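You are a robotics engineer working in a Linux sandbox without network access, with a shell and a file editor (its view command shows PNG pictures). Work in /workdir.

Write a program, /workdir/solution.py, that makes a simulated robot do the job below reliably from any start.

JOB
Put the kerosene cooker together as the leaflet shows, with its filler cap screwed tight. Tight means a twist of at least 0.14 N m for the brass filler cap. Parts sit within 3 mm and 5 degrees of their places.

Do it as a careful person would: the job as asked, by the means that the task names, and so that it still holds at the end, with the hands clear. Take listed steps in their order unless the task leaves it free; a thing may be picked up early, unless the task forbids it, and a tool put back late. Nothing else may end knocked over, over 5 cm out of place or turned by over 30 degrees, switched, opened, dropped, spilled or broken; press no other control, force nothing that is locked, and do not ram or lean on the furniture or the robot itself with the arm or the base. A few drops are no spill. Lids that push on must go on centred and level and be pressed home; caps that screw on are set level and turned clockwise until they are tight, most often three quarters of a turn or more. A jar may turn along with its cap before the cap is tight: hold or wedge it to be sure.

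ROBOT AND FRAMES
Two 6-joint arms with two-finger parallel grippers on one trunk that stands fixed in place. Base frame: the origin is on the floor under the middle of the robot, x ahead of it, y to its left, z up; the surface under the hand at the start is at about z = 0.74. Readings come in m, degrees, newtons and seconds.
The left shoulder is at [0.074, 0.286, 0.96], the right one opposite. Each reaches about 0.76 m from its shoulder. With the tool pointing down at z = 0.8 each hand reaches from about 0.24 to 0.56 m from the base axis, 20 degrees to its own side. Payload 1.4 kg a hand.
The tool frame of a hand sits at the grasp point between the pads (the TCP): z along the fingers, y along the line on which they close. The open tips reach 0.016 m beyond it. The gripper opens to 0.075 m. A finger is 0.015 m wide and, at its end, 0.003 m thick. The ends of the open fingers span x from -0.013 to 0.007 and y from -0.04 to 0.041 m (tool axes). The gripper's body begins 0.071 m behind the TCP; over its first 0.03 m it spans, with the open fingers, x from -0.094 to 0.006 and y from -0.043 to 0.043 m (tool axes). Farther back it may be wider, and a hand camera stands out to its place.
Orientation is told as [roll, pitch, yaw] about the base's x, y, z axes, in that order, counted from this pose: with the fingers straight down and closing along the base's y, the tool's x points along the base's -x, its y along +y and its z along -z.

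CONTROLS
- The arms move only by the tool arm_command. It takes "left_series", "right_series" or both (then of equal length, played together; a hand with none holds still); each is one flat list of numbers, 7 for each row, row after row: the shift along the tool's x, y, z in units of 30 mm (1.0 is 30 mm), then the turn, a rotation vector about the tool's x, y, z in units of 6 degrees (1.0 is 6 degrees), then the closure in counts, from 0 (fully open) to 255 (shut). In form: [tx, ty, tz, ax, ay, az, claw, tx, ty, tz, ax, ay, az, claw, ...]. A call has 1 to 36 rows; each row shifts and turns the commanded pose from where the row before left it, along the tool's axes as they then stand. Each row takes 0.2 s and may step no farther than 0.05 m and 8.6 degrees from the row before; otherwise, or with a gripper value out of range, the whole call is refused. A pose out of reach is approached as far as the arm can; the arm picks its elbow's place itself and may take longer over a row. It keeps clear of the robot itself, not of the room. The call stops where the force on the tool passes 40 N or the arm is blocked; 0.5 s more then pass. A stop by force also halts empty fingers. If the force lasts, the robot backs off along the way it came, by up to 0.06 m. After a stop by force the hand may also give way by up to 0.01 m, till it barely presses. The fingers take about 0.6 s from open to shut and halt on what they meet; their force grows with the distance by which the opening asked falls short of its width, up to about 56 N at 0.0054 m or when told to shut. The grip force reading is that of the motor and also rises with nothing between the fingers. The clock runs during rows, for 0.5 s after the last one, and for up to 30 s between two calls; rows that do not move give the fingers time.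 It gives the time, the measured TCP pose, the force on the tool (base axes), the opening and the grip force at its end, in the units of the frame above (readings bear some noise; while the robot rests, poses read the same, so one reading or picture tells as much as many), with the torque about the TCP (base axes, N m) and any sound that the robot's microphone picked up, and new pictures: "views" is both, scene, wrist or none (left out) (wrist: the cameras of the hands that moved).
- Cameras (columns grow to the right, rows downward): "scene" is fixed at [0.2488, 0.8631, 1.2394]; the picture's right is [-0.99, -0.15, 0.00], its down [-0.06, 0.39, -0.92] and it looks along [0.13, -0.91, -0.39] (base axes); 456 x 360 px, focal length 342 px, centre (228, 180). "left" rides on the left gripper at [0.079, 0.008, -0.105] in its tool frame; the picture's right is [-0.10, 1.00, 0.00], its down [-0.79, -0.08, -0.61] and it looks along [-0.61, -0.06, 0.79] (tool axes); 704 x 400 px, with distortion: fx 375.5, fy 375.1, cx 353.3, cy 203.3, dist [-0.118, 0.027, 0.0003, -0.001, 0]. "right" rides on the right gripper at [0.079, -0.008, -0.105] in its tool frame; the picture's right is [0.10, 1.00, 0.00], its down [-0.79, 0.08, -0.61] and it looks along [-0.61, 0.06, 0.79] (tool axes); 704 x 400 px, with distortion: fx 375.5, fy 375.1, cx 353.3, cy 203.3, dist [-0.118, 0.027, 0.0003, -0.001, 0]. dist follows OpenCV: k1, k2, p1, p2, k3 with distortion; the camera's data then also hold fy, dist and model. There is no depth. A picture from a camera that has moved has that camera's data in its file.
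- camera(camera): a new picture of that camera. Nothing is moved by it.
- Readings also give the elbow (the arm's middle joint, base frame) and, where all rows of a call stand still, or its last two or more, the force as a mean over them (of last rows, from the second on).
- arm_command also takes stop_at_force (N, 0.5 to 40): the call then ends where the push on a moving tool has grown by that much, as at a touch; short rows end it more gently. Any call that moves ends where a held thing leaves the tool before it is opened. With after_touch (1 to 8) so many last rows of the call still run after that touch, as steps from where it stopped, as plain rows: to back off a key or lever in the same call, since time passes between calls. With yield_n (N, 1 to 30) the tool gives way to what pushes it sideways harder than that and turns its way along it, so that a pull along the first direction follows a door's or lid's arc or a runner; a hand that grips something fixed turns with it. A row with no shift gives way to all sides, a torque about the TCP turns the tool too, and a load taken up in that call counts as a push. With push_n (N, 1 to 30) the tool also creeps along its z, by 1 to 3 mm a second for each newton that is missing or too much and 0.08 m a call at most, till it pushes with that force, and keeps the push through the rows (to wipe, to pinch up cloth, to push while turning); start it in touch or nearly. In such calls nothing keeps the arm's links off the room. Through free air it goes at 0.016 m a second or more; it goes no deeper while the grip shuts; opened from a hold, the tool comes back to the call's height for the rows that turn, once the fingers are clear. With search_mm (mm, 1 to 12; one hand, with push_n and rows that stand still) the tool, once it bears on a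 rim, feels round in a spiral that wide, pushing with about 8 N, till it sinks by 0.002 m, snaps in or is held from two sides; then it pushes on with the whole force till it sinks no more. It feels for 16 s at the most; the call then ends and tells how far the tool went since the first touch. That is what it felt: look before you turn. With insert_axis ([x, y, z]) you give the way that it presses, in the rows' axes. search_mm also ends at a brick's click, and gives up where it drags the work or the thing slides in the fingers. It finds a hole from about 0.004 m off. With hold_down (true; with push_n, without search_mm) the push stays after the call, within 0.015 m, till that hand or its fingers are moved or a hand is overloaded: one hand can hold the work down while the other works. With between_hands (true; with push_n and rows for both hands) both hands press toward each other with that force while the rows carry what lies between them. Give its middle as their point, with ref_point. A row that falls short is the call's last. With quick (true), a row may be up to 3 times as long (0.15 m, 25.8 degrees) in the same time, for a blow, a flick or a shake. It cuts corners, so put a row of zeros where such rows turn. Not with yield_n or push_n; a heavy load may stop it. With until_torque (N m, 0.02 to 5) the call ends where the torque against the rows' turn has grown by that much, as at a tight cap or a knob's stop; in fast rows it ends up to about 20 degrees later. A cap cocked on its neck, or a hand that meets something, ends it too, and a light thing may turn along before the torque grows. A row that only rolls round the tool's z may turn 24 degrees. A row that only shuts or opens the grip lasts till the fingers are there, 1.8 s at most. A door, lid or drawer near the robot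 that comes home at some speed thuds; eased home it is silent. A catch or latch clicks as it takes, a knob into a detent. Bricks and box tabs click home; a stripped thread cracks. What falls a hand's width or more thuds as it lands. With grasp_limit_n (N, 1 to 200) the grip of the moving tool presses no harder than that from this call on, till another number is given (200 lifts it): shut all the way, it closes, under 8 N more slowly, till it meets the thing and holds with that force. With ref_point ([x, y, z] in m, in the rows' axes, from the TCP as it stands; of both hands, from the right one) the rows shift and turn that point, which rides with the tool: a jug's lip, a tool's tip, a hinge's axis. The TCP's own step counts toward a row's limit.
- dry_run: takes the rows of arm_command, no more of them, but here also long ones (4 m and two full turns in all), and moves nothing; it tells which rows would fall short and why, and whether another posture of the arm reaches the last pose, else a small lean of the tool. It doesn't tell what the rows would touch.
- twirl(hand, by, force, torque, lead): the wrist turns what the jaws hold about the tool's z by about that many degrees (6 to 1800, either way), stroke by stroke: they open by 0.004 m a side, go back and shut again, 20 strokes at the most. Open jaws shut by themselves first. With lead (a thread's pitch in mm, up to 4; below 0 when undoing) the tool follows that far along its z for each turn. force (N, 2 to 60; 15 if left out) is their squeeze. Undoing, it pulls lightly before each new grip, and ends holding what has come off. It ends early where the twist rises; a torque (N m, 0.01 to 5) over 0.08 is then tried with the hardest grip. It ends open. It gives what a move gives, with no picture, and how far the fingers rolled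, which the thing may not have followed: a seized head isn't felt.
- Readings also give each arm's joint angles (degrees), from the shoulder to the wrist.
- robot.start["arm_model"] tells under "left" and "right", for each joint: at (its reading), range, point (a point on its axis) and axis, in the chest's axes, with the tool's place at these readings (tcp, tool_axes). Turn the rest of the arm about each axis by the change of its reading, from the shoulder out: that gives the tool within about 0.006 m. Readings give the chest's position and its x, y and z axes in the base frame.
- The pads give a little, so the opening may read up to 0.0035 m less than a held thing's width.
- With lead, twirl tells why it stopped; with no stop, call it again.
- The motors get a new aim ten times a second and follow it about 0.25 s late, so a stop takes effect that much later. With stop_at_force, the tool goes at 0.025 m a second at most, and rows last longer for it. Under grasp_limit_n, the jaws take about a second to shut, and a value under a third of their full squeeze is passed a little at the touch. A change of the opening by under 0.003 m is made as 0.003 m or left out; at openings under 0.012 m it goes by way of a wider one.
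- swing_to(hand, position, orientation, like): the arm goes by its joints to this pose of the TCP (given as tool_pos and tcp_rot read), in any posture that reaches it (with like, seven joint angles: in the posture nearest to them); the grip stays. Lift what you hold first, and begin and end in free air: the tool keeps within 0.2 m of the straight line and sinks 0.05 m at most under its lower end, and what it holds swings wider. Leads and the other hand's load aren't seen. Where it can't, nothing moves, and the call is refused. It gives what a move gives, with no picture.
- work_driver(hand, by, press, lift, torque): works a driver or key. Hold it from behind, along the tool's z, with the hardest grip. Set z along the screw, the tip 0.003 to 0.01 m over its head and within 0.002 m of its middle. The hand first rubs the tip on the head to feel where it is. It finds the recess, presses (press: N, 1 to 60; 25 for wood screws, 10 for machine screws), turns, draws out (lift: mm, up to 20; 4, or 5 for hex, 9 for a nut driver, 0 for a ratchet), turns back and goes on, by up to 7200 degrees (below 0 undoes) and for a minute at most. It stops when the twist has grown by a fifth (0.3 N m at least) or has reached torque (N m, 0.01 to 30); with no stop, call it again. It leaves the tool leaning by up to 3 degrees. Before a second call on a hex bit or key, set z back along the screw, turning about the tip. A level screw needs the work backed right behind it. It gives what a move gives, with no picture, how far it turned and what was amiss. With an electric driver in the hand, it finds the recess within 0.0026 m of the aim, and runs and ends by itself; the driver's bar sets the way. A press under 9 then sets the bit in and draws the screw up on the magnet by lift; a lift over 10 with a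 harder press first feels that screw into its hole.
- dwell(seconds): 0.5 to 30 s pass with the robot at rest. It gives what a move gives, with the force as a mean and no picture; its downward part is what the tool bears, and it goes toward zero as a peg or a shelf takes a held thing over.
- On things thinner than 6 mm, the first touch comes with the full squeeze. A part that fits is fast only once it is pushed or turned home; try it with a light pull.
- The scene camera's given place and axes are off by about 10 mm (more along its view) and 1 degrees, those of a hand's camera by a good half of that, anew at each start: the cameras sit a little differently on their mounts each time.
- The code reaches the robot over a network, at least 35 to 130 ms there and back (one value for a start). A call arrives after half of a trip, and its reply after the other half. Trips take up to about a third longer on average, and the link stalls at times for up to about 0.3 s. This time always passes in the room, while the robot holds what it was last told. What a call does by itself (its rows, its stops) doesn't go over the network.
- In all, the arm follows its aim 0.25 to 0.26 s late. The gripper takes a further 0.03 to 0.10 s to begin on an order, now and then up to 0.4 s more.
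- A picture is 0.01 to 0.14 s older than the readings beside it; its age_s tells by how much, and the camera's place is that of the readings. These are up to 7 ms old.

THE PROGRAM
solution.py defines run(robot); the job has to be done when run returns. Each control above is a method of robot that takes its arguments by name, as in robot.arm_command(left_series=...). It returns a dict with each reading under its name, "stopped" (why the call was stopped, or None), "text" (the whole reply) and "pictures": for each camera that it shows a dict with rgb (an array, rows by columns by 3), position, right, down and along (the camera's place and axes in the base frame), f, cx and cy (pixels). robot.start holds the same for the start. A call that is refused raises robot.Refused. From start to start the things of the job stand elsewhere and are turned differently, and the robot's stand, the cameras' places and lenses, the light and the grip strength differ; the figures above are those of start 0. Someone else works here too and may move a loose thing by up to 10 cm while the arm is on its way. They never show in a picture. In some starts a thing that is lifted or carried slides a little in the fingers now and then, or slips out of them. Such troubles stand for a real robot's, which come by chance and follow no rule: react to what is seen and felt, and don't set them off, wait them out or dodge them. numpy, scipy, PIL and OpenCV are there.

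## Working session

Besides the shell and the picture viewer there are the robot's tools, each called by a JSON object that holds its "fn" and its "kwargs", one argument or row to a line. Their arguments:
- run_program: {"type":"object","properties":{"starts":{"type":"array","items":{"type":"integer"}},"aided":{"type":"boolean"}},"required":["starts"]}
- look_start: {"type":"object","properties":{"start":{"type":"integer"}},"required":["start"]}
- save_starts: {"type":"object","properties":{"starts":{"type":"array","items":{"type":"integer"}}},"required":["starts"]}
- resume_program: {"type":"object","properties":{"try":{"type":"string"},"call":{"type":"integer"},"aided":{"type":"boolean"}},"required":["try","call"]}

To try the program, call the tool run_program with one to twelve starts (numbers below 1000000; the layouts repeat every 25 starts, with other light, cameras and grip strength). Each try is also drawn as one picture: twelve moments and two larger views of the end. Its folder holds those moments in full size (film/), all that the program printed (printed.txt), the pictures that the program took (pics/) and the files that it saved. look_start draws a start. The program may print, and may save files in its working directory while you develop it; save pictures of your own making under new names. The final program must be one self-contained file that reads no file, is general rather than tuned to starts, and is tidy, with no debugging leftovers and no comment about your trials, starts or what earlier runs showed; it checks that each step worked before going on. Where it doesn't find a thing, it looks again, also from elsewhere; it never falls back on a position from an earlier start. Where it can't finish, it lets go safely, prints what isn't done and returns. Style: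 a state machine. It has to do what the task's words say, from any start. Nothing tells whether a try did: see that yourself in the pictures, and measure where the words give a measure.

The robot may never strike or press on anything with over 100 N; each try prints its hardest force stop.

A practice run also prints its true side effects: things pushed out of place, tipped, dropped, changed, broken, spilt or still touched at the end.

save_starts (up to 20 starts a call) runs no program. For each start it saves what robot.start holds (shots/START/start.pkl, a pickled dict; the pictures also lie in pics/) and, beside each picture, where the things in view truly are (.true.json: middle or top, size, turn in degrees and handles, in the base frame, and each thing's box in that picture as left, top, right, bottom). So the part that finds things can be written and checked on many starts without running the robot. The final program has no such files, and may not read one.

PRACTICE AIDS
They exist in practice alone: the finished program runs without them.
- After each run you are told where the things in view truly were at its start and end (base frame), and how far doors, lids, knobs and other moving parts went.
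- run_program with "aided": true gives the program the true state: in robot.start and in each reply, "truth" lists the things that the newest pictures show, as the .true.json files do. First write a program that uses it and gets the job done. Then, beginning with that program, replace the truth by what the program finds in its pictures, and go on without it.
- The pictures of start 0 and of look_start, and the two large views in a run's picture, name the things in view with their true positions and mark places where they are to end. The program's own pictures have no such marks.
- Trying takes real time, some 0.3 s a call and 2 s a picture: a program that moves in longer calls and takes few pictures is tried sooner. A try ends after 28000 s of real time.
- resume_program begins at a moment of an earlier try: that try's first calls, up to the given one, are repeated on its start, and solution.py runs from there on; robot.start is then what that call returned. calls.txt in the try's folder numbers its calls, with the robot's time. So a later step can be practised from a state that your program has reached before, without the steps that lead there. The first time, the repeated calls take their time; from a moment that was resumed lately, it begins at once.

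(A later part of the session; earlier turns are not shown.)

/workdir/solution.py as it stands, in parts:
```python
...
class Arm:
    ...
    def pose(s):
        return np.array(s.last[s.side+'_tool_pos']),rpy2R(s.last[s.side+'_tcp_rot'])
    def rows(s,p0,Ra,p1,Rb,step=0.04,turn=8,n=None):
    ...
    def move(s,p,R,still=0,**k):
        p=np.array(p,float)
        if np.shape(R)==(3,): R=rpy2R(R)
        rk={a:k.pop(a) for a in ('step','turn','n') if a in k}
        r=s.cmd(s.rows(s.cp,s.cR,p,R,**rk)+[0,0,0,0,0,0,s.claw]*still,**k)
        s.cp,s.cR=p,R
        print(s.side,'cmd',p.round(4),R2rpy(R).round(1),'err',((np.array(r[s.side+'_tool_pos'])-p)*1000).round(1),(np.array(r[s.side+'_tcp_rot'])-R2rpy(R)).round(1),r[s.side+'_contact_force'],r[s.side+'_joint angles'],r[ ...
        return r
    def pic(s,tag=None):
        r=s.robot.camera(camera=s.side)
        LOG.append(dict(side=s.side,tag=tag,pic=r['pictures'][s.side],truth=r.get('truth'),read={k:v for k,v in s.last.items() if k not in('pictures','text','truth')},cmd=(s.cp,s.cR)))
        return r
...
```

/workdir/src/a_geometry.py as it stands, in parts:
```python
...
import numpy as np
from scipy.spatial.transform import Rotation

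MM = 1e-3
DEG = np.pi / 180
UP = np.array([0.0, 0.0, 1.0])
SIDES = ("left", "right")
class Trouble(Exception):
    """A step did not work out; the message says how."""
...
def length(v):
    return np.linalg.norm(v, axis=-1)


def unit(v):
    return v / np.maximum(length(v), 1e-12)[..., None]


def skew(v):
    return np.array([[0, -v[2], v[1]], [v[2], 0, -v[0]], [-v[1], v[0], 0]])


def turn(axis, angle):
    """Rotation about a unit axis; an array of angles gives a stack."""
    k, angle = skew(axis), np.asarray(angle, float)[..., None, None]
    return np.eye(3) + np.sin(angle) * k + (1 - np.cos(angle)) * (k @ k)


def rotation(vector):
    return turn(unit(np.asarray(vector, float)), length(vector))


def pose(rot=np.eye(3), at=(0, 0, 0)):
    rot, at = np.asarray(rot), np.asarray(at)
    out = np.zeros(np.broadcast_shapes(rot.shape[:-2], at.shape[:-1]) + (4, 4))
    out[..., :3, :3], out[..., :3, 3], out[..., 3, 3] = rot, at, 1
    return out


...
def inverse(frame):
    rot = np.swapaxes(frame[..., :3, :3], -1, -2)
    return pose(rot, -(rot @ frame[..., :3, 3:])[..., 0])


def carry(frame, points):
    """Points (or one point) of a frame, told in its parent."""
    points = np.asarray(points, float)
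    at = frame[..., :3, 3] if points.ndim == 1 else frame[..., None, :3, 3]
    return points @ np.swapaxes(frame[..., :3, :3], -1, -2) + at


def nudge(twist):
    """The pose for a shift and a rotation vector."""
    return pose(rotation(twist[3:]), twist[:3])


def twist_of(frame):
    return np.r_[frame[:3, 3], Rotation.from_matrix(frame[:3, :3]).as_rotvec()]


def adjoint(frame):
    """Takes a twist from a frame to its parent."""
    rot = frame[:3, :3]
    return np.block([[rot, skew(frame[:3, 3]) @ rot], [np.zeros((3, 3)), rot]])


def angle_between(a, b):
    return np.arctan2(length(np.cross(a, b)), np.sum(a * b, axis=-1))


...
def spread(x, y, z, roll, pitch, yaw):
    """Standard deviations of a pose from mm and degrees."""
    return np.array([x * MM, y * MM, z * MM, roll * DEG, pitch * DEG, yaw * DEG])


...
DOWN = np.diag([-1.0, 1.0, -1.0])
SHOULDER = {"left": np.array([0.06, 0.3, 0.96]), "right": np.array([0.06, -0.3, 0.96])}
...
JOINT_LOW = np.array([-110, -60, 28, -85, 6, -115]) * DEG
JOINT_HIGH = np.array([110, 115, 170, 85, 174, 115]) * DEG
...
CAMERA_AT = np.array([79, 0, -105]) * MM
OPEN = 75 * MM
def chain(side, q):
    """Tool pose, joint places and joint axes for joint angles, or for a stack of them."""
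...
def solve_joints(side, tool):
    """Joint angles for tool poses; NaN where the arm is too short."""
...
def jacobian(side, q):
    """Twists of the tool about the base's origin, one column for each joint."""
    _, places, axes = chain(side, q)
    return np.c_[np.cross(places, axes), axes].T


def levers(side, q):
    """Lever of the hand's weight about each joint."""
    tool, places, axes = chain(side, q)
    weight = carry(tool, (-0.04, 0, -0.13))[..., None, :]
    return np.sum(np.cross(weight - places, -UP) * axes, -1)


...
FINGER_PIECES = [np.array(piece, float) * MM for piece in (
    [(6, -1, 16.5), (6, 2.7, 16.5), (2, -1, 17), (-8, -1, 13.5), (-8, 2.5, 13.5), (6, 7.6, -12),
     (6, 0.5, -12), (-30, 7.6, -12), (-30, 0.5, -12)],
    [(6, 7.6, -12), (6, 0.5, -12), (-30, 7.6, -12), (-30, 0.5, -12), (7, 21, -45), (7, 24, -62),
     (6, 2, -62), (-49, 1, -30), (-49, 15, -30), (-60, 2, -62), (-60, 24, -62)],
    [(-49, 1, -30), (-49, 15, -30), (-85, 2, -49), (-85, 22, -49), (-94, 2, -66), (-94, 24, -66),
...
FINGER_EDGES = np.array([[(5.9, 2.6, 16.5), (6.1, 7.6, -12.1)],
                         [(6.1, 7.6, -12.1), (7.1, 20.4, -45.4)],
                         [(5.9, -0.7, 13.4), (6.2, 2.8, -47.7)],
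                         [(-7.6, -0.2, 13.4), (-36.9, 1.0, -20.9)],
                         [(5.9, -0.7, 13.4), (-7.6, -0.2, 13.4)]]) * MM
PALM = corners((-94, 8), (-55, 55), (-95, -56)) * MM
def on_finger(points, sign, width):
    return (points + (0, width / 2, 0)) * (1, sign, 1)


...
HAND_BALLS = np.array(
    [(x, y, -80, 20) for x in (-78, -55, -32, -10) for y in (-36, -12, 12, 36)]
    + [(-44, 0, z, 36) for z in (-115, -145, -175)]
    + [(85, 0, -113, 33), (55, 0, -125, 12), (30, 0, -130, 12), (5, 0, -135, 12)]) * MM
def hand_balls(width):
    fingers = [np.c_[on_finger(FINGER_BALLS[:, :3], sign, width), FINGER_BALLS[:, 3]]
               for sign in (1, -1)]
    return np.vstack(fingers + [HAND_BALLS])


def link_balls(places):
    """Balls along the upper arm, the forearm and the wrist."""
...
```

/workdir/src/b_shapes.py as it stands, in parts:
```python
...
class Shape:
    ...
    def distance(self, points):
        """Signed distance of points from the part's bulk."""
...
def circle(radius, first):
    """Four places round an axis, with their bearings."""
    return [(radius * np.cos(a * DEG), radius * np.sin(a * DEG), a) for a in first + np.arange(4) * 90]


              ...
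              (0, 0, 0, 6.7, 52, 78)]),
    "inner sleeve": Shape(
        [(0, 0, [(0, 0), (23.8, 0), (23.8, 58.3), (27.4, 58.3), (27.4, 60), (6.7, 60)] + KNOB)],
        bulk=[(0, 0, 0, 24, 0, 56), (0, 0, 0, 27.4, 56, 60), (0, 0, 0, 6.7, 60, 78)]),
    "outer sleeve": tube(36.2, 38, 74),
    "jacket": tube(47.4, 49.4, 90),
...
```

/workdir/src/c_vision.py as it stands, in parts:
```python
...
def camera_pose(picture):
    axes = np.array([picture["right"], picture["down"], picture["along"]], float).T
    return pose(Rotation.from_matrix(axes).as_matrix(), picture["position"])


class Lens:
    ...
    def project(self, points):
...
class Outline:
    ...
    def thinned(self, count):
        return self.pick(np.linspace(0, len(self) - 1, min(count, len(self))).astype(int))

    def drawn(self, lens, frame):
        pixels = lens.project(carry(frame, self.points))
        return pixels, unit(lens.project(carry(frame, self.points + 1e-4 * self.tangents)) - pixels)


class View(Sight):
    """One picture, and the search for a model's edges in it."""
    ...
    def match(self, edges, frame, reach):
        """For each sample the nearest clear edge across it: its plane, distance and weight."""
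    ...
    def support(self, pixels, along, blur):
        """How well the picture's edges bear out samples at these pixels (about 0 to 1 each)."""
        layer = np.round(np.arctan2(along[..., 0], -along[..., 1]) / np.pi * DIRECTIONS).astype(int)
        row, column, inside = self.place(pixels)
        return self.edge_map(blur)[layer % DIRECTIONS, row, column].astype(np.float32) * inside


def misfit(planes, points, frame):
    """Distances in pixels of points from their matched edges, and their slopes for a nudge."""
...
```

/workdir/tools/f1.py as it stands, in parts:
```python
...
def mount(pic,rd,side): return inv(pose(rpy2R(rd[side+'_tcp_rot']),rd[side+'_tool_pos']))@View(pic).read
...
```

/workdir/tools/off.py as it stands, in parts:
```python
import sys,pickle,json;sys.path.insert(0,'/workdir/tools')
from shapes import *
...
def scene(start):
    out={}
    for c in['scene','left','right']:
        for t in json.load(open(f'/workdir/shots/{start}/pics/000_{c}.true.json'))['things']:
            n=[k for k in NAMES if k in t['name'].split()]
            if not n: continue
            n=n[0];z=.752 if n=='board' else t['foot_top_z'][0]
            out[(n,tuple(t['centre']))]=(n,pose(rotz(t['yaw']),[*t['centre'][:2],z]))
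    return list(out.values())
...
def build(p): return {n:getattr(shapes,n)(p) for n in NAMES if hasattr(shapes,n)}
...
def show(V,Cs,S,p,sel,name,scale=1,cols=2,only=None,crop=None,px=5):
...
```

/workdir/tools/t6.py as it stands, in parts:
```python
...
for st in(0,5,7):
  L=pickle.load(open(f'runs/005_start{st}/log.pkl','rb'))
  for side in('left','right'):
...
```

```bash
cd /workdir/src; cat > d_world.py <<'E'
# ---------------------------------------------------------------- the estimate of the world

BOARD_TOP = 0.752
TABLE_TOP = 0.740
OFFSET, SAG, STAND, MOUNT, FLEX = (slice(6 * k, 6 * k + 6) for k in range(5))
FLEX_SPREAD = spread(0.5, 0.5, 0.5, 0.13, 0.13, 0.13)
ARM_MEAN = np.r_[np.zeros(6), np.array([0, 1.5, 0.5, 5, 3, 0]) * DEG, np.zeros(18)]
ARM_SPREAD = np.r_[np.array([1.5, 1.5, 1.5, 3, 2.5, 3]) * DEG,
                   np.array([0.01, 1.5, 1.5, 3, 3, 2]) * DEG,
                   spread(6, 6, 6, 0.6, 0.6, 0.3), spread(5, 5, 5.5, 0.4, 0.4, 0.4), FLEX_SPREAD]
SEEN = 0.3


class Fingers:
    """The edges of a hand's fingers at some opening, as its own camera sees them."""

    middle = np.zeros(3)

    def __init__(self, width):
        self.width = width

    def edges(self, eye, step):
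        points, tangents = [], []
        for sign, line in itertools.product((1, -1), FINGER_EDGES):
            start, end = on_finger(line, sign, self.width)
            along = np.linspace(0.1, 0.9, int(length(end - start) / step) + 2)[:, None]
            points.append(start + along * (end - start))
            tangents.append(np.tile(unit(end - start), (len(along), 1)))
        return np.vstack(points), np.vstack(tangents)

    def hides(self, points, eye):
        return np.zeros(len(points), bool)


class Thing:
    """Something that the filter follows. It rides on its parent: None, a side or a thing."""

    def __init__(self, kind, block):
        self.kind, self.block, self.shape = kind, block, SHAPES.get(kind)
        self.parent = self.base = None


class World:
    """A Kalman filter over the errors of both arms and the poses of all things."""

    def __init__(self, start):
        self.state, self.cover = np.zeros(0), np.zeros((0, 0))
        self.chance = np.random.default_rng(0)
        self.joints, self.width, self.things = {}, {}, []
        self.arm = {side: self._grow(ARM_MEAN, ARM_SPREAD) for side in SIDES}
        self.fingers = {side: self._thing("fingers") for side in SIDES}
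        self.lens = {side: Lens(start["pictures"][side]) for side in SIDES}
        self.mount = {side: inverse(read_pose(start, side)) @ camera_pose(start["pictures"][side])
                      for side in SIDES}
        self.note(start)
        for side in SIDES:
            self.put(self.fingers[side], self.tool(side), spread(0.4, 0.3, 0.4, 0.3, 0.3, 0.3), side)

    def _grow(self, mean, sigma):
        size = len(self.state)
        self.state, self.cover = np.r_[self.state, mean], np.pad(self.cover, (0, len(mean)))
        self.cover[size:, size:] = np.diag(sigma**2)
        return slice(size, len(self.state))

    def _thing(self, kind):
        return Thing(kind, self._grow(np.zeros(6), np.ones(6)))

    def add(self, kind):
        self.things.append(self._thing(kind))
        return self.things[-1]

    def known(self):
        return [thing for thing in self.things if thing.base is not None]

    def note(self, reply):
        """Takes in new readings. An arm that has moved flexes in a new way."""
        for side in SIDES:
            joints = solve_joints(side, read_pose(reply, side))
            if np.isnan(joints).any():
                joints = np.delete(reply[side + "_joint angles"], 2) * DEG
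                joints *= (-1, 1, 1, 1, 1, -1) if side == "left" else 1
            moved = abs(joints - self.joints.get(side, joints)).max()
            if moved > 0.1 * DEG:
                self.relax(side, np.exp(-0.03 - moved / 0.4))
            self.joints[side], self.width[side] = joints, reply[side + "_width"]

    def relax(self, side, kept):
        flex = np.arange(len(self.state))[self.arm[side]][FLEX]
        self.state[flex] *= kept
        self.cover[flex] *= kept
        self.cover[:, flex] *= kept
        self.cover[flex, flex] += (1 - kept**2) * FLEX_SPREAD**2

    def put(self, thing, frame, sigma, parent=None):
        """Starts a thing's estimate anew."""
        thing.parent, thing.base = parent, inverse(self.frame_of(parent)) @ frame
        self.state[thing.block] = self.cover[thing.block] = self.cover[:, thing.block] = 0
        self.doubt(thing, sigma)

    def doubt(self, thing, sigma):
        self.cover[thing.block, thing.block] += np.diag(sigma**2)

    # Where things are, and how that changes with the state.

    def tool(self, side, joints=None):
        """The true pose of the tool at these readings of the joints."""
        errors = self.state[self.arm[side]]
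        joints = (self.joints[side] if joints is None else joints) + errors[OFFSET]
        joints = joints + errors[SAG] * levers(side, joints)
        return nudge(errors[STAND]) @ chain(side, joints)[0] @ nudge(errors[FLEX])

    def joints_for(self, side, tool):
        errors = self.state[self.arm[side]]
        joints = solve_joints(side, inverse(nudge(errors[STAND])) @ tool @ inverse(nudge(errors[FLEX])))
        return joints - errors[SAG] * levers(side, joints) - errors[OFFSET]

    def eye(self, side):
        """The camera in the tool's frame."""
        return self.mount[side] @ nudge(self.state[self.arm[side]][MOUNT])

    def camera(self, side, joints=None):
        return self.tool(side, joints) @ self.eye(side)

    def frame_of(self, what):
        if what is None:
            return np.eye(4)
        if what in SIDES:
            return self.tool(what)
        return self.frame_of(what.parent) @ what.base @ nudge(self.state[what.block])

    def _motion(self, what):
        """Twists in the base frame for each entry of the state."""
        if isinstance(what, Thing):
            twists = self._motion(what.parent)
            twists[:, what.block] = adjoint(self.frame_of(what))
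            return twists
        twists = np.zeros((6, len(self.state)))
        if what is not None:
            own = twists[:, self.arm[what]]
            joints = self.joints[what] + self.state[self.arm[what]][OFFSET]
            own[:, OFFSET] = jacobian(what, joints)
            own[:, SAG] = own[:, OFFSET] * levers(what, joints)
            own[:, STAND], own[:, FLEX] = np.eye(6), adjoint(self.tool(what))
        return twists

    def _in_view(self, view, thing):
        """A thing's pose in a view, and its nudge for each entry of the state."""
        camera, frame = self.camera(view.side), self.frame_of(thing)
        eye = self._motion(view.side)
        eye[:, self.arm[view.side]][:, MOUNT] = adjoint(camera)
        return inverse(camera) @ frame, adjoint(inverse(frame)) @ (self._motion(thing) - eye)

    def unsure(self, thing, other, point):
        """The standard deviation of a point of one thing, seen from another."""
        twists = self._motion(thing) - self._motion(other)
        slope = twists[:3] - skew(carry(self.frame_of(thing), point)) @ twists[3:]
        return np.sqrt(np.linalg.eigvalsh(slope @ self.cover @ slope.T)[-1])

    # Pictures.

    def cover_hand(self, sight, side, back, rim=4, width=None):
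        width = self.width[side] if width is None else width
        pieces = [on_finger(piece, sign, width) for piece in FINGER_PIECES for sign in (1, -1)]
        sight.cover([carry(back, piece) for piece in pieces + [PALM]], rim)

    def cover_robot(self, view):
        other = SIDES[view.side == "left"]
        back = inverse(self.camera(view.side))
        balls = np.vstack([link_balls(chain(other, self.joints[other])[1]),
                           np.c_[carry(self.tool(other), HAND_BALLS[-7:, :3]), HAND_BALLS[-7:, 3]]])
        view.cover([carry(back, ball[:3]) + 0.8 * ball[3] * BOX_SIGNS for ball in balls], 2)
        self.cover_hand(view, other, back @ self.tool(other), 3)
        self.cover_hand(view, view.side, inverse(self.eye(view.side)))

    def outline(self, view, thing, frame=None):
        back = inverse(self.camera(view.side, view.joints))
        frame = back @ (self.frame_of(thing) if frame is None else frame)
        others = [] if thing.kind == "fingers" else [
            (other.shape, back @ self.frame_of(other)) for other in self.known() if other is not thing]
        return view.outline(thing.shape, frame, [pair for pair in others
                                                 if may_hide(*pair, thing.shape, frame)])

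    def _smear(self, view, outlines):
        """Pixels and directions of samples, and the main ways in which they may be off."""
        root = np.linalg.cholesky(self.cover + 1e-14 * np.eye(len(self.cover)))
        pixels, along, moves = [], [], []
        for thing, edges in outlines.items():
            frame, slope = self._in_view(view, thing)
            here, way = edges.drawn(view.lens, frame)
            steps = [view.lens.project(carry(frame @ nudge(1e-5 * e), edges.points)) for e in np.eye(6)]
            moves.append(np.moveaxis(np.array(steps) - here, 0, -1) / 1e-5 @ (slope @ root))
            pixels.append(here)
            along.append(way)
        pixels, along, moves = map(np.concatenate, (pixels, along, moves))
        across = along[:, :1] * moves[:, 1] - along[:, 1:] * moves[:, 0]
        squares, ways = np.linalg.eigh(across.T @ across / len(across))
        ways, sizes = ways[:, :-7:-1], np.sqrt(abs(squares[:-7:-1]))
        return pixels, along, moves @ ways, root @ ways, sizes

    def _guesses(self, view, outlines):
        """Changes of the state that bring outlines roughly on to the picture's edges."""
        total = sum(map(len, outlines.values()))
        few = {thing: edges.thinned(max(16, 220 * len(edges) // total)) for thing, edges in outlines.items()}
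        pixels, along, moves, steps, sizes = self._smear(view, few)
        if sizes[0] < 1.3:
            return [0]
        tried, grain = np.zeros((1, 6)), 1.25
        for blur, count, kept in ((4, 2500, 40), (2, 1600, 16), (2, 800, 3)):
            tried = np.repeat(tried, count // len(tried), 0)
            tried += self.chance.normal(size=tried.shape) * grain * (sizes > 0.5)
            placed = pixels + np.einsum("nij,kj->kni", moves, tried)
            score = view.support(placed, along, blur).mean(1) - 0.002 * np.sum(tried**2, 1)
            best, order = [], np.argsort(-score)
            while len(order) and len(best) < kept:
                best.append(tried[order[0]])
                order = order[length((tried[order] - best[-1]) * sizes) > blur]
            tried, grain = np.array(best), np.minimum(blur / np.maximum(sizes, 1e-6), 0.7)
        return list(tried @ steps.T)

    def _refine(self, view, things, prior, reaches):
        """Iterated update from the present state; gives the new covariance."""
        for reach in reaches:
            if reach in (reaches[0], 3):
                outlines = {thing: self.outline(view, thing) for thing in things}
            matches = {thing: view.match(edges, self._in_view(view, thing)[0], reach)
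                       for thing, edges in outlines.items() if len(edges)}
            for _ in range(2):
                weight, pull = np.zeros_like(self.cover), np.zeros_like(self.state)
                for thing, (planes, _, trust) in matches.items():
                    frame, slope = self._in_view(view, thing)
                    error, rate = misfit(planes, outlines[thing].points, frame)
                    blur = 0.4**2 + (0.25 * MM * view.lens.focal[0] / length(frame[:3, 3])) ** 2
                    trust = trust / (1 + (error / (0.3 * reach)) ** 2) / blur
                    trust *= min(0.5, 50 / len(trust))
                    weight += slope.T @ (rate.T * trust @ rate) @ slope
                    pull += slope.T @ (rate.T @ (trust * error))
                cover = np.linalg.solve(np.eye(len(pull)) + self.cover @ weight, self.cover)
                self.state = prior + cover @ (weight @ (self.state - prior) - pull)
        return (cover + cover.T) / 2, outlines

    def _fit(self, view, outlines):
        """Updates the estimate with a group of things; gives each one's score."""
        prior, results = self.state.copy(), []
        for guess in self._guesses(view, outlines):
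            self.state = prior + guess
            cover, fitted = self._refine(view, list(outlines), prior, (5, 3, 2))
            marks = {thing: view.support(*edges.drawn(view.lens, self._in_view(view, thing)[0]), 1)
                     for thing, edges in fitted.items()}
            scores = {thing: mark.sum() / max(len(mark), 0.7 * len(outlines[thing]))
                      for thing, mark in marks.items()}
            change = self.state - prior
            surprise = change @ np.linalg.solve(self.cover + 1e-14 * np.eye(len(prior)), change)
            merit = np.average(list(scores.values()), weights=list(map(len, outlines.values())))
            results.append((merit - 0.002 * surprise, self.state, cover, scores, surprise))
        _, state, cover, scores, surprise = max(results, key=lambda result: result[0])
        good = {thing: edges for thing, edges in outlines.items() if scores[thing] >= SEEN}
        self.state = prior
        if len(good) == len(outlines) and surprise < 60:
            self.state, self.cover = state, cover
            return scores
        scores = dict.fromkeys(scores, 0.0) | {t: s for t, s in scores.items() if s < SEEN}
        if len(good) == len(outlines) > 1:
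            for thing in sorted(good, key=lambda thing: -len(good[thing])):
                scores |= self._fit(view, {thing: good[thing]})
        elif 0 < len(good) < len(outlines):
            scores |= self._fit(view, good)
        return scores

    def fit_fingers(self, view):
        """Finds where the camera sits on its hand, from the open fingers in a bare view."""
        fingers = self.fingers[view.side]
        fingers.shape = Fingers(self.width[view.side])
        return self._fit(view, {fingers: self.outline(view, fingers)})[fingers] >= SEEN

    def observe(self, view, things=None):
        """Updates the estimate from a view. Gives a score for each thing that should show."""
        waiting, scores = self.known() if things is None else list(things), {}
        while True:
            outlines = {thing: self.outline(view, thing) for thing in waiting}
            outlines = {thing: edges for thing, edges in outlines.items() if len(edges) >= 14}
            if not outlines:
                break
            smear = {thing: self._smear(view, {thing: edges.thinned(24)})[-1][0]
                     for thing, edges in outlines.items()}
            limit = max(1.5, 1.4 * min(smear.values()))
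            scores |= self._fit(view, {t: edges for t, edges in outlines.items() if smear[t] <= limit})
            waiting = [thing for thing in outlines if thing not in scores]
        for thing in self.known():
            thing.base = thing.base @ nudge(self.state[thing.block])
            self.state[thing.block] = 0
        return scores


def read_pose(reply, side):
    rot = Rotation.from_euler("xyz", reply[side + "_tcp_rot"], degrees=True).as_matrix()
    return pose(rot @ DOWN, reply[side + "_tool_pos"])


def may_hide(shape, frame, other, other_frame):
    """Whether one shape might stand before another; both poses are in a camera's frame."""
    a, b = carry(frame, shape.middle), carry(other_frame, other.middle)
    sizes = np.array([shape.reach / length(a), other.reach / length(b)])
    return (length(a) - shape.reach < length(b) + other.reach
            and (sizes.max() >= 1 or angle_between(a, b) < np.arcsin(sizes).sum()))


E
cat > e_arm.py <<'E'
# ---------------------------------------------------------------- room to move, and moving

STICKING = np.array([0.3, 0.85, -0.8, 0.55, 0.55, 0.45]) * DEG
FADING = np.array([-1.5, -1.5, 1.25, 1.25, -1, -1, 0.8, 0.8, -0.6, -0.6, 0.35, 0.35, 0])
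STIFFNESS = np.array([80, 80, 80, 10, 10, 10.0])
JOINT_COST = np.array([0.4, 0.35, 0.3, 0.2, 0.2, 0.12])


def other_side(side):
    return SIDES[side == "left"]


def in_reach(side, joints, margin=0.0):
    """Whether joints keep within their ranges, with the camera clear of the shoulder."""
    camera = carry(chain(side, joints)[0], CAMERA_AT)
    return (((joints > JOINT_LOW + margin) & (joints < JOINT_HIGH - margin)).all(-1)
            & (length((camera - SHOULDER[side])[..., :2]) > 0.125) & (camera[..., 0] > 0.12))


class Room:
    """Measures how far one arm, with what it holds, stays from everything else."""

    def __init__(self, world, side, width=None, load=None, skip=()):
        self.world, self.side = world, side
        self.balls = hand_balls(world.width[side] if width is None else width)
        held = [thing for thing in world.known() if thing.parent == side]
        loads = [(thing.shape, thing.base) for thing in held if thing not in skip]
        for shape, frame in loads + ([load] if load else []):
            self.balls = np.vstack([self.balls, np.c_[carry(frame, shape.balls[:, :3]), shape.balls[:, 3]]])
        self.things = [(thing.shape, inverse(world.frame_of(thing))) for thing in world.known()
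                       if thing not in held and thing not in skip]
        other = other_side(side)
        self.other = np.vstack([link_balls(chain(other, world.joints[other])[1]),
                                np.c_[carry(world.tool(other), HAND_BALLS[:, :3]), HAND_BALLS[:, 3]],
                                np.c_[carry(world.tool(other), [(0, 0, 0), (-0.02, 0, -0.04)]),
                                      np.array([0.02, 0.045]) + world.width[other] / 2]])
        boards = [world.frame_of(thing) for thing in world.known() if thing.kind == "board"]
        self.back = boards[0][:2, 3] + (0.2, -0.1) if boards else np.array([0.6, -0.2])

    def from_things(self, points, radius):
        gap = points[..., 2] - TABLE_TOP - radius
        for shape, back in self.things:
            local = carry(back, points)
            near = length(local - shape.middle) < shape.reach + radius + 0.04
            if near.any():
                gap[near] = np.minimum(gap[near], shape.distance(local[near]) - radius[near])
        return gap

    def clearance(self, joints):
        """The least gap at each of a stack of joint readings; negative out of reach."""
        reached = in_reach(self.side, joints)
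        gaps = np.full(len(joints), -1.0)
        if not reached.any():
            return gaps
        joints = joints[reached]
        links = link_balls(chain(self.side, joints)[1])
        hand = carry(self.world.tool(self.side, joints), self.balls[:, :3])
        points = np.concatenate([hand, links[..., :3]], 1)
        radius = np.broadcast_to(np.r_[self.balls[:, 3], links[0, :, 3]], points.shape[:2])
        x, y, z = np.moveaxis(points, -1, 0)
        behind = np.maximum(self.back[0] + 0.45 * (z - TABLE_TOP) - x, self.back[1] - y) - radius
        trunk = np.maximum(x - 0.16, z - 0.9) - radius
        gap = np.minimum(self.from_things(points, radius), np.minimum(behind + 0.02, trunk)).min(1)
        apart = length(points[:, ::3, None] - self.other[:, :3]) - self.other[:, 3] - radius[:, ::3, None]
        gaps[reached] = np.minimum(gap, apart.min((1, 2)) - 0.015)
        return gaps

    def route(self, goal, margin=0.02):
        """Joint readings to pass through on a clear way to a goal."""
        world, side = self.world, self.side
        ends = np.array([world.joints[side], goal])
        tools = world.tool(side, ends)
        allowed = np.minimum(self.clearance(ends) - 3 * MM, margin)
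        nodes = [ends]
        for tool in tools:
            out = unit((tool[:3, 3] - SHOULDER[side]) * (1, 1, 0))
            raised = [pose(turn(np.cross(out, UP), pitch) @ tool[:3, :3], tool[:3, 3] + up * UP - back * out)
                      for up in (0.03, 0.07, 0.12, 0.18) for back, pitch in
                      ((0, 0), (0.06, 0), (0.13, 0), (0, 15 * DEG), (0.06, 30 * DEG))]
            nodes.append(world.joints_for(side, np.array(raised)))
        mixes = ends[0] + world.chance.random((80, 1)) * (ends[1] - ends[0])
        nodes.append(mixes + world.chance.normal((0, -0.25, 0, -0.2, 0, 0), 0.3, mixes.shape))
        nodes = np.vstack(nodes)

        def clear(joints):
            away = length(world.tool(side, joints)[:, None, :3, 3] - tools[:, :3, 3])
            away = np.maximum(away, 0.1 * abs(joints[:, None] - ends).max(-1))
            return self.clearance(joints) >= np.minimum((allowed + 0.25 * away).min(1), margin)

        nodes = nodes[clear(nodes) | (np.arange(len(nodes)) < 2)]
        cost = length((nodes[:, None] - nodes) * JOINT_COST) + 0.02
        checked = set()
        while True:
            before = dijkstra(cost, indices=1, return_predecessors=True)[1]
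            if before[0] < 0:
                raise Trouble(f"no clear way for the {side} arm")
            way = [0]
            while way[-1] != 1:
                way.append(before[way[-1]])
            for a, b in zip(way, way[1:]):
                if (a, b) not in checked:
                    checked.add((a, b))
                    if not clear(np.linspace(nodes[a], nodes[b], int(cost[a, b] / 0.012) + 2)[1:-1]).all():
                        cost[a, b] = cost[b, a] = np.inf
                        break
            else:
                return nodes[way[1:]]


class Arm:
    """Drives one arm to true poses, against the sticking of its joints."""

    def __init__(self, robot, world, side):
        self.robot, self.world, self.side = robot, world, side
        self.claw, self.reply = 0, robot.start
        self.resync()

    @property
    def joints(self):
        return self.world.joints[self.side]

    @property
    def tool(self):
        return self.world.tool(self.side)

    @property
    def width(self):
        return self.world.width[self.side]

    def resync(self):
        self.aim = self.joints.copy()

    def note(self, reply):
        self.reply = reply
        self.world.note(reply)

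    def play(self, path, **options):
        """Sends the arm through joint angles, one row each. False if it was held up."""
        path = np.vstack([self.aim, path])
        tools = chain(self.side, path)[0]
        rows = []
        for step in inverse(tools[:-1]) @ tools[1:]:
            twist = twist_of(step)
            count = int(max(length(twist[:3]) / 0.048, length(twist[3:]) / (8.4 * DEG))) + 1
            for k in range(count):
                along = twist[:3] @ rotation(twist[3:] * k / count)
                rows.append([*along / count / 0.03, *twist[3:] / count / (6 * DEG), self.claw])
        for first in range(0, len(rows), 36):
            series = [float(value) for row in rows[first:first + 36] for value in row]
            self.note(self.robot.arm_command(**{self.side + "_series": series}, **options))
            if self.reply["stopped"]:
                self.resync()
                return False
        self.aim = path[-1]
        return True

    def glide(self, goal, pace=1.0):
        """Rows for an eased move in joint space."""
        far = length((goal - self.aim) * JOINT_COST)
        count = int(max(far / 0.03, abs(goal - self.aim).max() / (6 * DEG)) / pace) + 2
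        along = np.arange(1, count + 1)[:, None] / count
        return self.aim + (along - 0.1 * np.sin(2 * np.pi * along)) * (goal - self.aim)

    def travel(self, goal, margin=0.02):
        """Goes to joint readings by a clear way."""
        laden = any(thing.parent == self.side for thing in self.world.known())
        for _ in range(3):
            for node in Room(self.world, self.side).route(goal, margin):
                if not self.play(self.glide(node, 0.7 if laden else 1)) or self.behind() > 4 * DEG:
                    self.resync()
                    break
            else:
                return
            margin += 0.01
        raise Trouble(f"the {self.side} arm is held up")

    def behind(self):
        return abs(self.aim - self.joints).max()

    def solve(self, tool):
        joints = self.world.joints_for(self.side, tool)
        if np.isnan(joints).any():
            raise Trouble(f"out of the {self.side} arm's reach")
        return joints

    def settle(self, tool, within=0.8 * MM, point=(0, 0, 0)):
        """Brings the tool to a pose in free air. A fading tremble frees the joints."""
        for _ in range(3):
            goal = self.solve(tool)
            self.play(np.vstack([self.glide(goal, 0.5), goal + FADING[:, None] * STICKING]))
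            self.resync()
            if length(carry(self.tool, point) - carry(tool, point)) < within:
                break

    def creep(self, tool, push=(0, 0, 0), speed=0.008, linger=4):
        """Moves straight to a pose, trembling so that the joints keep up, and pushes there."""
        start = self.world.tool(self.side, self.aim)
        step = twist_of(inverse(start) @ tool)
        count = int(max(length(step[:3]), 0.1 * length(step[3:])) / (0.2 * speed)) + 1
        along = np.minimum(np.arange(1, count + linger + 1) / count, 1)
        path = self.solve(np.array([start @ nudge(part * step) for part in along]))
        load = jacobian(self.side, path[-1]).T @ np.r_[push, np.cross(tool[:3, 3], push)] / STIFFNESS
        path += np.clip((np.arange(len(path)) - count + 1) / max(linger / 2, 1), 0, 1)[:, None] * load
        tremble = np.where(np.arange(len(path)) % 4 < 2, 0.95, -0.95)
        return self.play(np.vstack([path + tremble[:, None] * STICKING,
                                    path[-1] + FADING[6:, None] * STICKING]))

    def set_width(self, width):
        self.claw = int(np.clip(255 * (1 - width / OPEN), 0, 255))
        self.play(self.aim[None])

    def photo(self):
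        picture = self.robot.camera(camera=self.side)["pictures"][self.side]
        self.world.joints[self.side] = self.solve_reading(picture)
        return View(picture, self.side, self.joints.copy())

    def solve_reading(self, picture):
        joints = solve_joints(self.side, camera_pose(picture) @ inverse(self.world.mount[self.side]))
        return self.joints if np.isnan(joints).any() else joints


E
sed -i 's/^from scipy.spatial.transform import Rotation/from scipy.sparse.csgraph import dijkstra\nfrom scipy.spatial.transform import Rotation/' a_geometry.py
cd /workdir; cat > build.sh <<'E'
#!/bin/bash
# build.sh [extra files]
cd /workdir; cat src/[a-z]_*.py > lib.py; cat lib.py "$@" > solution.py
E
chmod +x build.sh; ./build.sh
cat > tools/dv.py <<'E'
import sys,pickle,json,time;sys.path.insert(0,'/workdir')
from lib import *
np.set_printoptions(precision=2,suppress=True,linewidth=200)
def montage(ims,cols,name):
    h=max(i.shape[0] for i in ims);w=max(i.shape[1] for i in ims)
    ims=[cv2.copyMakeBorder(i,0,h-i.shape[0],0,w-i.shape[1],0) for i in ims]
    while len(ims)%cols: ims.append(np.zeros_like(ims[0]))
    cv2.imwrite(name,np.vstack([np.hstack(ims[i:i+cols]) for i in range(0,len(ims),cols)]))
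def overlay(w,view,things=None,scale=1,text='',mask=True):
    im=(255*(view.colour[...,::-1].clip(0,255)/255.)**.8).astype(np.uint8)
    if mask:
        e=cv2.Canny((view.depth<5).astype(np.uint8)*255,50,100)>0;im[e]=(255,128,0)
    im=cv2.resize(im,None,fx=scale,fy=scale,interpolation=cv2.INTER_CUBIC)
    for t in things or w.known():
        e=w.outline(view,t)
        if not len(e): continue
        F=inverse(w.camera(view.side,view.joints))@w.frame_of(t);uv,_=e.drawn(view.lens,F);_,off,ww=view.match(e,F,3)
        for u,o,k in zip(uv,off,ww): cv2.circle(im,(int(((u[0]+.5)*scale-.5)*8),int(((u[1]+.5)*scale-.5)*8)),6,(0,255,0) if k>0 and abs(o)<1 else (255,0,255),-1,cv2.LINE_AA,3)
    im=im[::-1,::-1].copy();cv2.putText(im,text,(3,14),0,.45,(0,255,255),1);return im
def kind_of(name):
    for k in('inner sleeve','outer sleeve','tank','burner','jacket','leg','support','cap','board'):
        if k in name: return k
def true_scene(start):
    out={}
    for c in['scene','left','right']:
        for t in json.load(open(f'/workdir/shots/{start}/pics/000_{c}.true.json'))['things']:
            k=kind_of(t['name'])
            if k: out[k,tuple(t['centre'])]=(k,pose(turn(UP,t['yaw']*DEG),[*t['centre'][:2],.752 if k=='board' else t['foot_top_z'][0]]))
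    return list(out.values())
E
cat > tools/e1.py <<'E'
from dv import *
for st in map(int,sys.argv[1:]):
    S=pickle.load(open(f'shots/{st}/start.pkl','rb'));L=pickle.load(open(f'runs/005_start{st}/log.pkl','rb'))
    w=World(S);ims=[];T={}
    for k,F in true_scene(st):
        t=w.add(k);w.put(t,F,spread(.5,.5,.2,.1,.1,.5));T[t]=F
    for side in SIDES:
        v=View(S['pictures'][side],side,w.joints[side]);t0=time.time();print(w.fit_fingers(v),w.state[w.arm[side]][MOUNT]/spread(1,1,1,1,1,1),time.time()-t0)
    for i,l in enumerate(L):
        side=l['side'];w.note(l['read']);w.joints[side]=solve_joints(side,camera_pose(l['pic'])@inverse(w.mount[side]))
        t0=time.time();v=View(l['pic'],side,w.joints[side]);w.cover_robot(v);H=w.tool(side);sc=w.observe(v)
        print(i,side[0],twist_of(inverse(H)@w.tool(side))/spread(1,1,1,1,1,1),' '.join('%s%.0f'%(t.kind[:3],100*s) for t,s in sc.items()),'%.1fs'%(time.time()-t0))
        if i in(0,3,9,26,30,40): ims.append(overlay(w,v,text=str(i)))
    for side in SIDES: print((w.state[w.arm[side]]/np.r_[[DEG]*12,np.tile(spread(1,1,1,1,1,1),3)]).reshape(5,6))
    montage(ims,2,'v/a.png')
E
export OMP_NUM_THREADS=1; python3 tools/e1.py 0
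```

```text
True [-0.61  2.35  0.45 -0.3   0.08 -0.04] 0.671802282333374
True [-7.24  2.5  -2.64 -0.24  0.07  0.12] 0.576512336730957
0 l [ 12.   -11.6   -7.43   4.37  -2.86  -0.5 ] out55 jac83 tan53 sup44 boa67 bur40 1.0s
1 l [-1.32  0.46 -2.79 -0.3  -0.4   0.33] tan52 leg59 leg58 leg51 leg35 cap54 sup40 boa63 0.9s
2 l [ 0.24  0.6   0.36  0.09 -0.01 -0.16] tan52 jac57 sup39 boa68 0.3s
3 l [-0.44 -0.03 -1.48 -0.3  -0.08  0.26] tan53 leg49 leg56 leg39 sup44 cap38 boa62 bur24 0.4s
4 l [-1.06 -0.29  0.22 -0.12  0.02 -0.09] tan50 out48 jac66 leg39 leg33 sup41 cap62 boa64 bur32 0.4s
5 l [ 0.19 -0.93 -0.03  0.11  0.03 -0.03] leg53 leg54 leg47 sup45 cap36 boa63 tan51 0.4s
6 l [ 0.61  0.84 -0.02  0.2   0.06 -0.14] tan49 leg54 leg33 leg31 leg21 sup37 boa59 bur29 jac51 0.6s
7 l [ 0.33  1.96 -1.67 -0.31 -0.3  -0.03] tan54 bur29 jac59 sup35 cap50 boa58 0.5s
8 l [ 0.33 -0.92  0.1   0.44  0.3   0.13] tan29 bur25 leg50 leg49 sup33 cap39 boa50 0.5s
9 l [-1.44  1.07 -0.03 -0.2  -0.24 -0.27] tan49 leg22 leg22 sup27 cap57 boa58 jac60 0.5s
10 l [ 0.02 -0.58  0.43 -0.15  0.03  0.02] tan47 bur33 out42 jac67 leg31 sup40 cap57 boa63 0.4s
11 l [ 0.36 -1.41 -0.79  0.17 -0.1   0.09] tan46 jac60 leg29 leg30 leg30 leg63 sup32 cap50 boa57 1.0s
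12 l [ 0.59 -0.49  0.77  0.02  0.07 -0.04] tan48 jac50 leg20 leg19 sup29 cap46 boa63 0.5s
13 l [ 1.64  0.03  0.07  0.09 -0.04 -0.2 ] tan54 bur30 leg53 sup40 cap47 boa65 0.5s
14 l [-0.41 -0.63  0.13  0.02  0.04  0.09] tan50 jac50 leg34 leg27 sup34 boa64 0.5s
15 l [ 0.48  0.92 -0.05 -0.07 -0.01 -0.11] tan54 jac63 leg55 sup38 cap54 boa64 0.4s
16 l [-0.51 -0.89  0.16  0.    0.01  0.05] tan52 jac57 leg16 leg20 leg23 sup32 cap47 boa61 0.6s
17 l [0. 0. 0. 0. 0. 0.] tan8 leg16 sup4 cap23 boa15 0.3s
18 l [-0.2  -0.11 -0.09 -0.01  0.07 -0.08] tan50 bur34 out60 jac63 leg36 leg32 leg33 sup37 cap51 boa63 0.4s
19 l [ 0.26 -0.47  0.99  0.01 -0.04  0.02] tan45 bur35 jac60 leg22 sup23 boa58 0.4s
20 l [-0.07  0.4   0.04 -0.03  0.01 -0.1 ] tan53 jac57 leg40 leg29 leg55 sup37 cap59 boa60 0.6s
21 l [-0.5  -1.32  0.12  0.02 -0.02  0.13] tan53 jac50 leg54 sup35 cap57 boa67 0.3s
22 l [ 0.44  0.08  0.21 -0.09  0.07 -0.01] tan55 jac53 leg28 leg50 sup36 cap56 boa64 0.5s
23 l [-0.14  0.11  0.01  0.02  0.03 -0.03] tan55 jac55 leg30 sup34 cap56 boa63 0.5s
24 l [-0.11  0.16  0.47 -0.1   0.07 -0.03] tan53 out44 jac69 sup44 cap54 boa61 0.3s
25 l [ 0.33 -0.27  0.53  0.12  0.11  0.12] tan47 bur37 jac53 leg56 leg56 leg47 sup33 boa63 0.4s
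26 r [ 1.3  -5.3  -1.76  2.05  1.08 -0.84] tan54 bur37 inn42 jac64 sup44 boa70 1.1s
27 r [-0.66 -0.73 -0.52  0.2   0.06 -0.03] tan53 out49 jac67 sup44 boa64 bur28 0.4s
28 r [-0.38  1.69  0.47 -0.2   0.14 -0.22] tan52 out46 jac73 sup41 boa71 bur53 0.3s
29 r [-1.68 -0.94 -1.37 -0.04 -0.16 -0.24] tan53 bur47 boa70 0.7s
30 r [-0.66 -0.21 -0.7   0.26  0.02 -0.33] tan48 bur37 out48 jac53 sup40 boa60 0.9s
31 r [ 1.38 -0.91  0.14  0.14  0.01  0.32] tan52 jac2 boa76 0.3s
32 r [ 0.63  1.17  0.81 -0.03 -0.01 -0.18] tan49 bur33 out51 jac60 sup42 boa71 0.3s
33 r [ 0.76 -0.21  0.57  0.16 -0.12 -0.07] tan51 out51 jac64 leg52 leg31 leg32 sup38 cap58 boa64 bur38 0.4s
34 r [-0.1   0.74 -0.47  0.11 -0.03 -0.11] tan52 bur35 inn41 jac73 leg41 sup40 cap56 boa64 0.4s
35 r [-0.65  0.2  -0.38  0.    0.   -0.16] tan51 jac79 boa72 0.2s
36 r [ 0.87 -0.7   0.15  0.05 -0.02  0.22] tan51 bur34 jac81 boa67 0.3s
37 r [-0.19 -0.09 -0.04 -0.09  0.08 -0.15] tan54 bur36 inn35 jac71 sup43 boa75 0.3s
38 r [ 0.7  -0.54 -0.49 -0.13  0.05 -0.06] tan54 bur38 jac66 boa75 0.3s
39 r [-0.26 -1.03  0.38  0.02 -0.08  0.19] tan51 bur35 jac68 sup44 boa68 0.3s
40 r [-0.07  0.11 -0.48 -0.07  0.11 -0.15] tan52 jac80 boa70 0.2s
41 r [ 1.51 -1.41  0.08  0.08  0.15  0.14] tan50 bur41 jac78 boa71 0.3s
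42 r [-0.23 -0.07 -0.02  0.01 -0.13  0.08] tan48 bur36 out42 jac66 sup40 boa58 0.3s
43 r [ 2.02 -0.84 -0.39 -0.31 -0.36  0.08] tan50 bur35 inn56 out45 jac56 sup41 boa73 0.3s
44 r [ 0.3  -0.36 -0.12 -0.03  0.    0.08] tan50 bur36 out48 jac75 leg55 leg35 leg32 sup41 cap56 boa63 0.5s
45 r [-0.93  0.94 -0.17 -0.02 -0.05 -0.1 ] tan52 bur45 jac79 sup49 boa71 0.3s
46 r [-0.43 -0.19  0.83  0.03  0.14  0.17] tan51 jac51 leg32 leg29 leg31 sup39 cap57 boa60 0.6s
47 r [ 0.51  0.13 -0.01 -0.06  0.02 -0.15] tan51 jac63 leg48 leg41 sup42 cap62 boa68 0.4s
48 r [-0.12 -0.12  0.66  0.19  0.03  0.11] tan52 bur36 out57 jac65 leg54 leg37 leg33 sup40 cap55 boa62 0.5s
49 r [ 1.39 -0.04 -0.92 -0.18  0.08 -0.3 ] tan53 jac56 leg37 leg32 leg33 sup41 cap57 boa64 0.4s
50 r [-0.22  0.5   0.21  0.1  -0.03  0.  ] tan51 bur36 out57 jac60 leg62 leg54 leg52 sup42 cap57 boa63 0.4s
51 r [-1.19  0.43 -0.28 -0.   -0.1  -0.11] tan53 jac84 boa68 0.3s
52 r [ 0.24 -0.99  0.06 -0.01  0.07  0.12] tan53 bur37 jac58 sup41 boa75 0.3s
53 r [ 0.02  0.44  0.05 -0.03  0.01 -0.05] tan53 bur38 jac58 sup41 boa73 0.3s
54 r [-0.01  0.03 -0.04  0.   -0.01 -0.  ] tan54 bur39 jac59 sup41 boa74 0.3s
55 r [ 0.12  0.16  0.02 -0.02  0.   -0.03] tan54 bur38 jac57 sup42 boa73 0.3s
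56 r [ 0.03  0.57 -0.06 -0.04 -0.   -0.09] tan54 bur38 jac52 sup43 boa73 0.3s
57 r [ 0.06  0.05 -0.13  0.01  0.    0.09] tan42 bur33 jac55 sup33 boa64 0.3s
58 r [-0.1  -0.26 -0.01  0.02 -0.01 -0.29] tan42 bur35 jac53 sup38 boa70 0.3s
59 r [-0.17 -0.39 -0.01  0.04 -0.01  0.02] tan55 bur36 jac59 sup41 boa73 0.3s
60 r [-0.05  0.04 -0.02 -0.    0.    0.01] tan55 bur36 jac58 sup40 boa72 0.3s
61 r [ 0.   -0.42  0.08  0.04  0.01  0.07] tan54 bur37 jac58 sup40 boa74 0.3s
62 r [-0.   -0.09  0.01 -0.    0.    0.  ] tan52 bur37 jac61 sup41 boa74 0.3s
63 r [ 0.01 -0.31  0.04  0.01  0.01  0.03] tan54 bur38 jac60 sup42 boa74 0.3s
64 r [ 0.01 -0.27  0.12 -0.01 -0.    0.02] tan54 bur38 jac60 sup42 boa73 0.3s
65 r [-0.07 -0.19 -0.12 -0.   -0.01  0.  ] tan55 bur36 jac58 sup43 boa74 0.4s
66 r [-0.04 -0.09 -0.01 -0.    0.01  0.01] tan55 bur37 jac61 sup43 boa74 0.3s
67 r [ 0.14 -0.02  0.09 -0.01  0.01 -0.01] tan55 bur37 jac60 sup43 boa73 0.3s
68 r [ 0.02 -0.03 -0.03 -0.   -0.01 -0.  ] tan55 bur38 jac60 sup43 boa72 0.3s
69 r [-0.    0.01 -0.01 -0.   -0.   -0.  ] tan55 bur36 jac57 sup43 boa74 0.3s
70 r [ 0.    0.04 -0.01 -0.   -0.01 -0.  ] tan51 bur34 jac53 sup41 boa73 0.3s
71 r [-0.    0.03 -0.01 -0.   -0.01 -0.01] tan47 bur31 jac54 sup37 boa72 0.3s
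72 r [-0.    0.03 -0.01 -0.   -0.01 -0.  ] tan47 bur31 jac50 sup38 boa72 0.3s
73 r [-0.    0.02 -0.01 -0.   -0.01 -0.01] tan48 bur32 jac57 sup38 boa73 0.3s
74 r [-0.    0.   -0.02 -0.   -0.    0.  ] tan54 bur35 jac56 sup41 boa74 0.3s
75 r [-0.13 -0.21 -0.15  0.01 -0.03  0.03] tan55 bur38 jac57 sup41 boa73 0.3s
76 r [-0.13  0.1  -0.05 -0.01 -0.   -0.01] tan55 bur38 jac59 sup42 boa73 0.3s
77 r [ 0.02 -0.17 -0.02  0.    0.01  0.03] tan55 bur36 jac56 sup42 boa75 0.3s
78 r [-0.12  0.99 -0.06 -0.16  0.06 -0.24] tan29 bur36 jac63 sup33 boa73 0.5s
79 r [ 0.02  0.11  0.04  0.08 -0.02  0.04] tan55 bur39 jac60 sup42 boa72 0.3s
80 r [ 0.07 -0.25  0.01  0.04 -0.01  0.07] tan54 bur39 jac61 sup42 boa74 0.3s
81 r [-0.   -0.27  0.02  0.03 -0.01  0.05] tan55 bur38 jac61 sup43 boa73 0.3s
82 r [ 0.02 -0.01  0.   -0.   -0.    0.  ] tan54 bur39 jac62 sup43 boa73 0.3s
83 r [ 0.03 -0.01  0.05 -0.    0.    0.  ] tan54 bur38 jac62 sup42 boa74 0.3s
84 r [-0.01 -0.    0.   -0.   -0.   -0.  ] tan55 bur38 jac60 sup43 boa74 0.3s
85 r [ 0.01 -0.08 -0.04  0.01  0.01  0.04] tan54 bur38 jac65 sup42 boa74 0.3s
86 r [ 0.1  -0.2   0.12  0.01  0.02  0.03] tan55 bur37 jac65 sup42 boa72 0.3s
87 r [-0.02  0.02 -0.04 -0.   -0.01 -0.01] tan54 bur39 jac59 sup41 boa74 0.3s
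88 r [-0.17 -0.17 -0.23  0.01 -0.05 -0.  ] tan54 bur36 jac54 sup42 boa76 0.3s
89 r [-0.   -0.02 -0.01 -0.   -0.   -0.  ] tan54 bur37 jac55 sup42 boa75 0.3s
90 r [ 0.   -0.04  0.02 -0.    0.01  0.  ] tan54 bur36 jac60 sup41 boa72 0.3s
91 r [ 0.   -0.02  0.02 -0.    0.   -0.  ] tan54 bur36 jac60 sup41 boa72 0.3s
92 r [-0.01  0.04  0.01 -0.   -0.    0.  ] tan49 bur33 jac54 sup39 boa73 0.3s
[[ 0.05  0.47 -0.53 -4.45 -0.11  0.43]
 [ 0.    0.92  0.73  2.55  4.05 -0.05]
 [-4.03  6.75 -1.05  0.43 -1.01  0.07]
 [-0.3   1.63  0.65 -0.53  0.03 -0.16]
 [ 0.04 -0.02  0.06  0.02  0.02  0.02]]
[[ 0.22 -0.07  0.08  1.96  1.37 -0.82]
 [ 0.    1.18  1.73  6.36  4.72  0.05]
 [21.78 -1.12 -3.32 -0.16 -0.84  0.29]
 [-6.56  2.05 -3.24 -0.45 -0.23  0.51]
 [-0.23 -0.91 -0.25  0.02 -0.03  0.13]]
```

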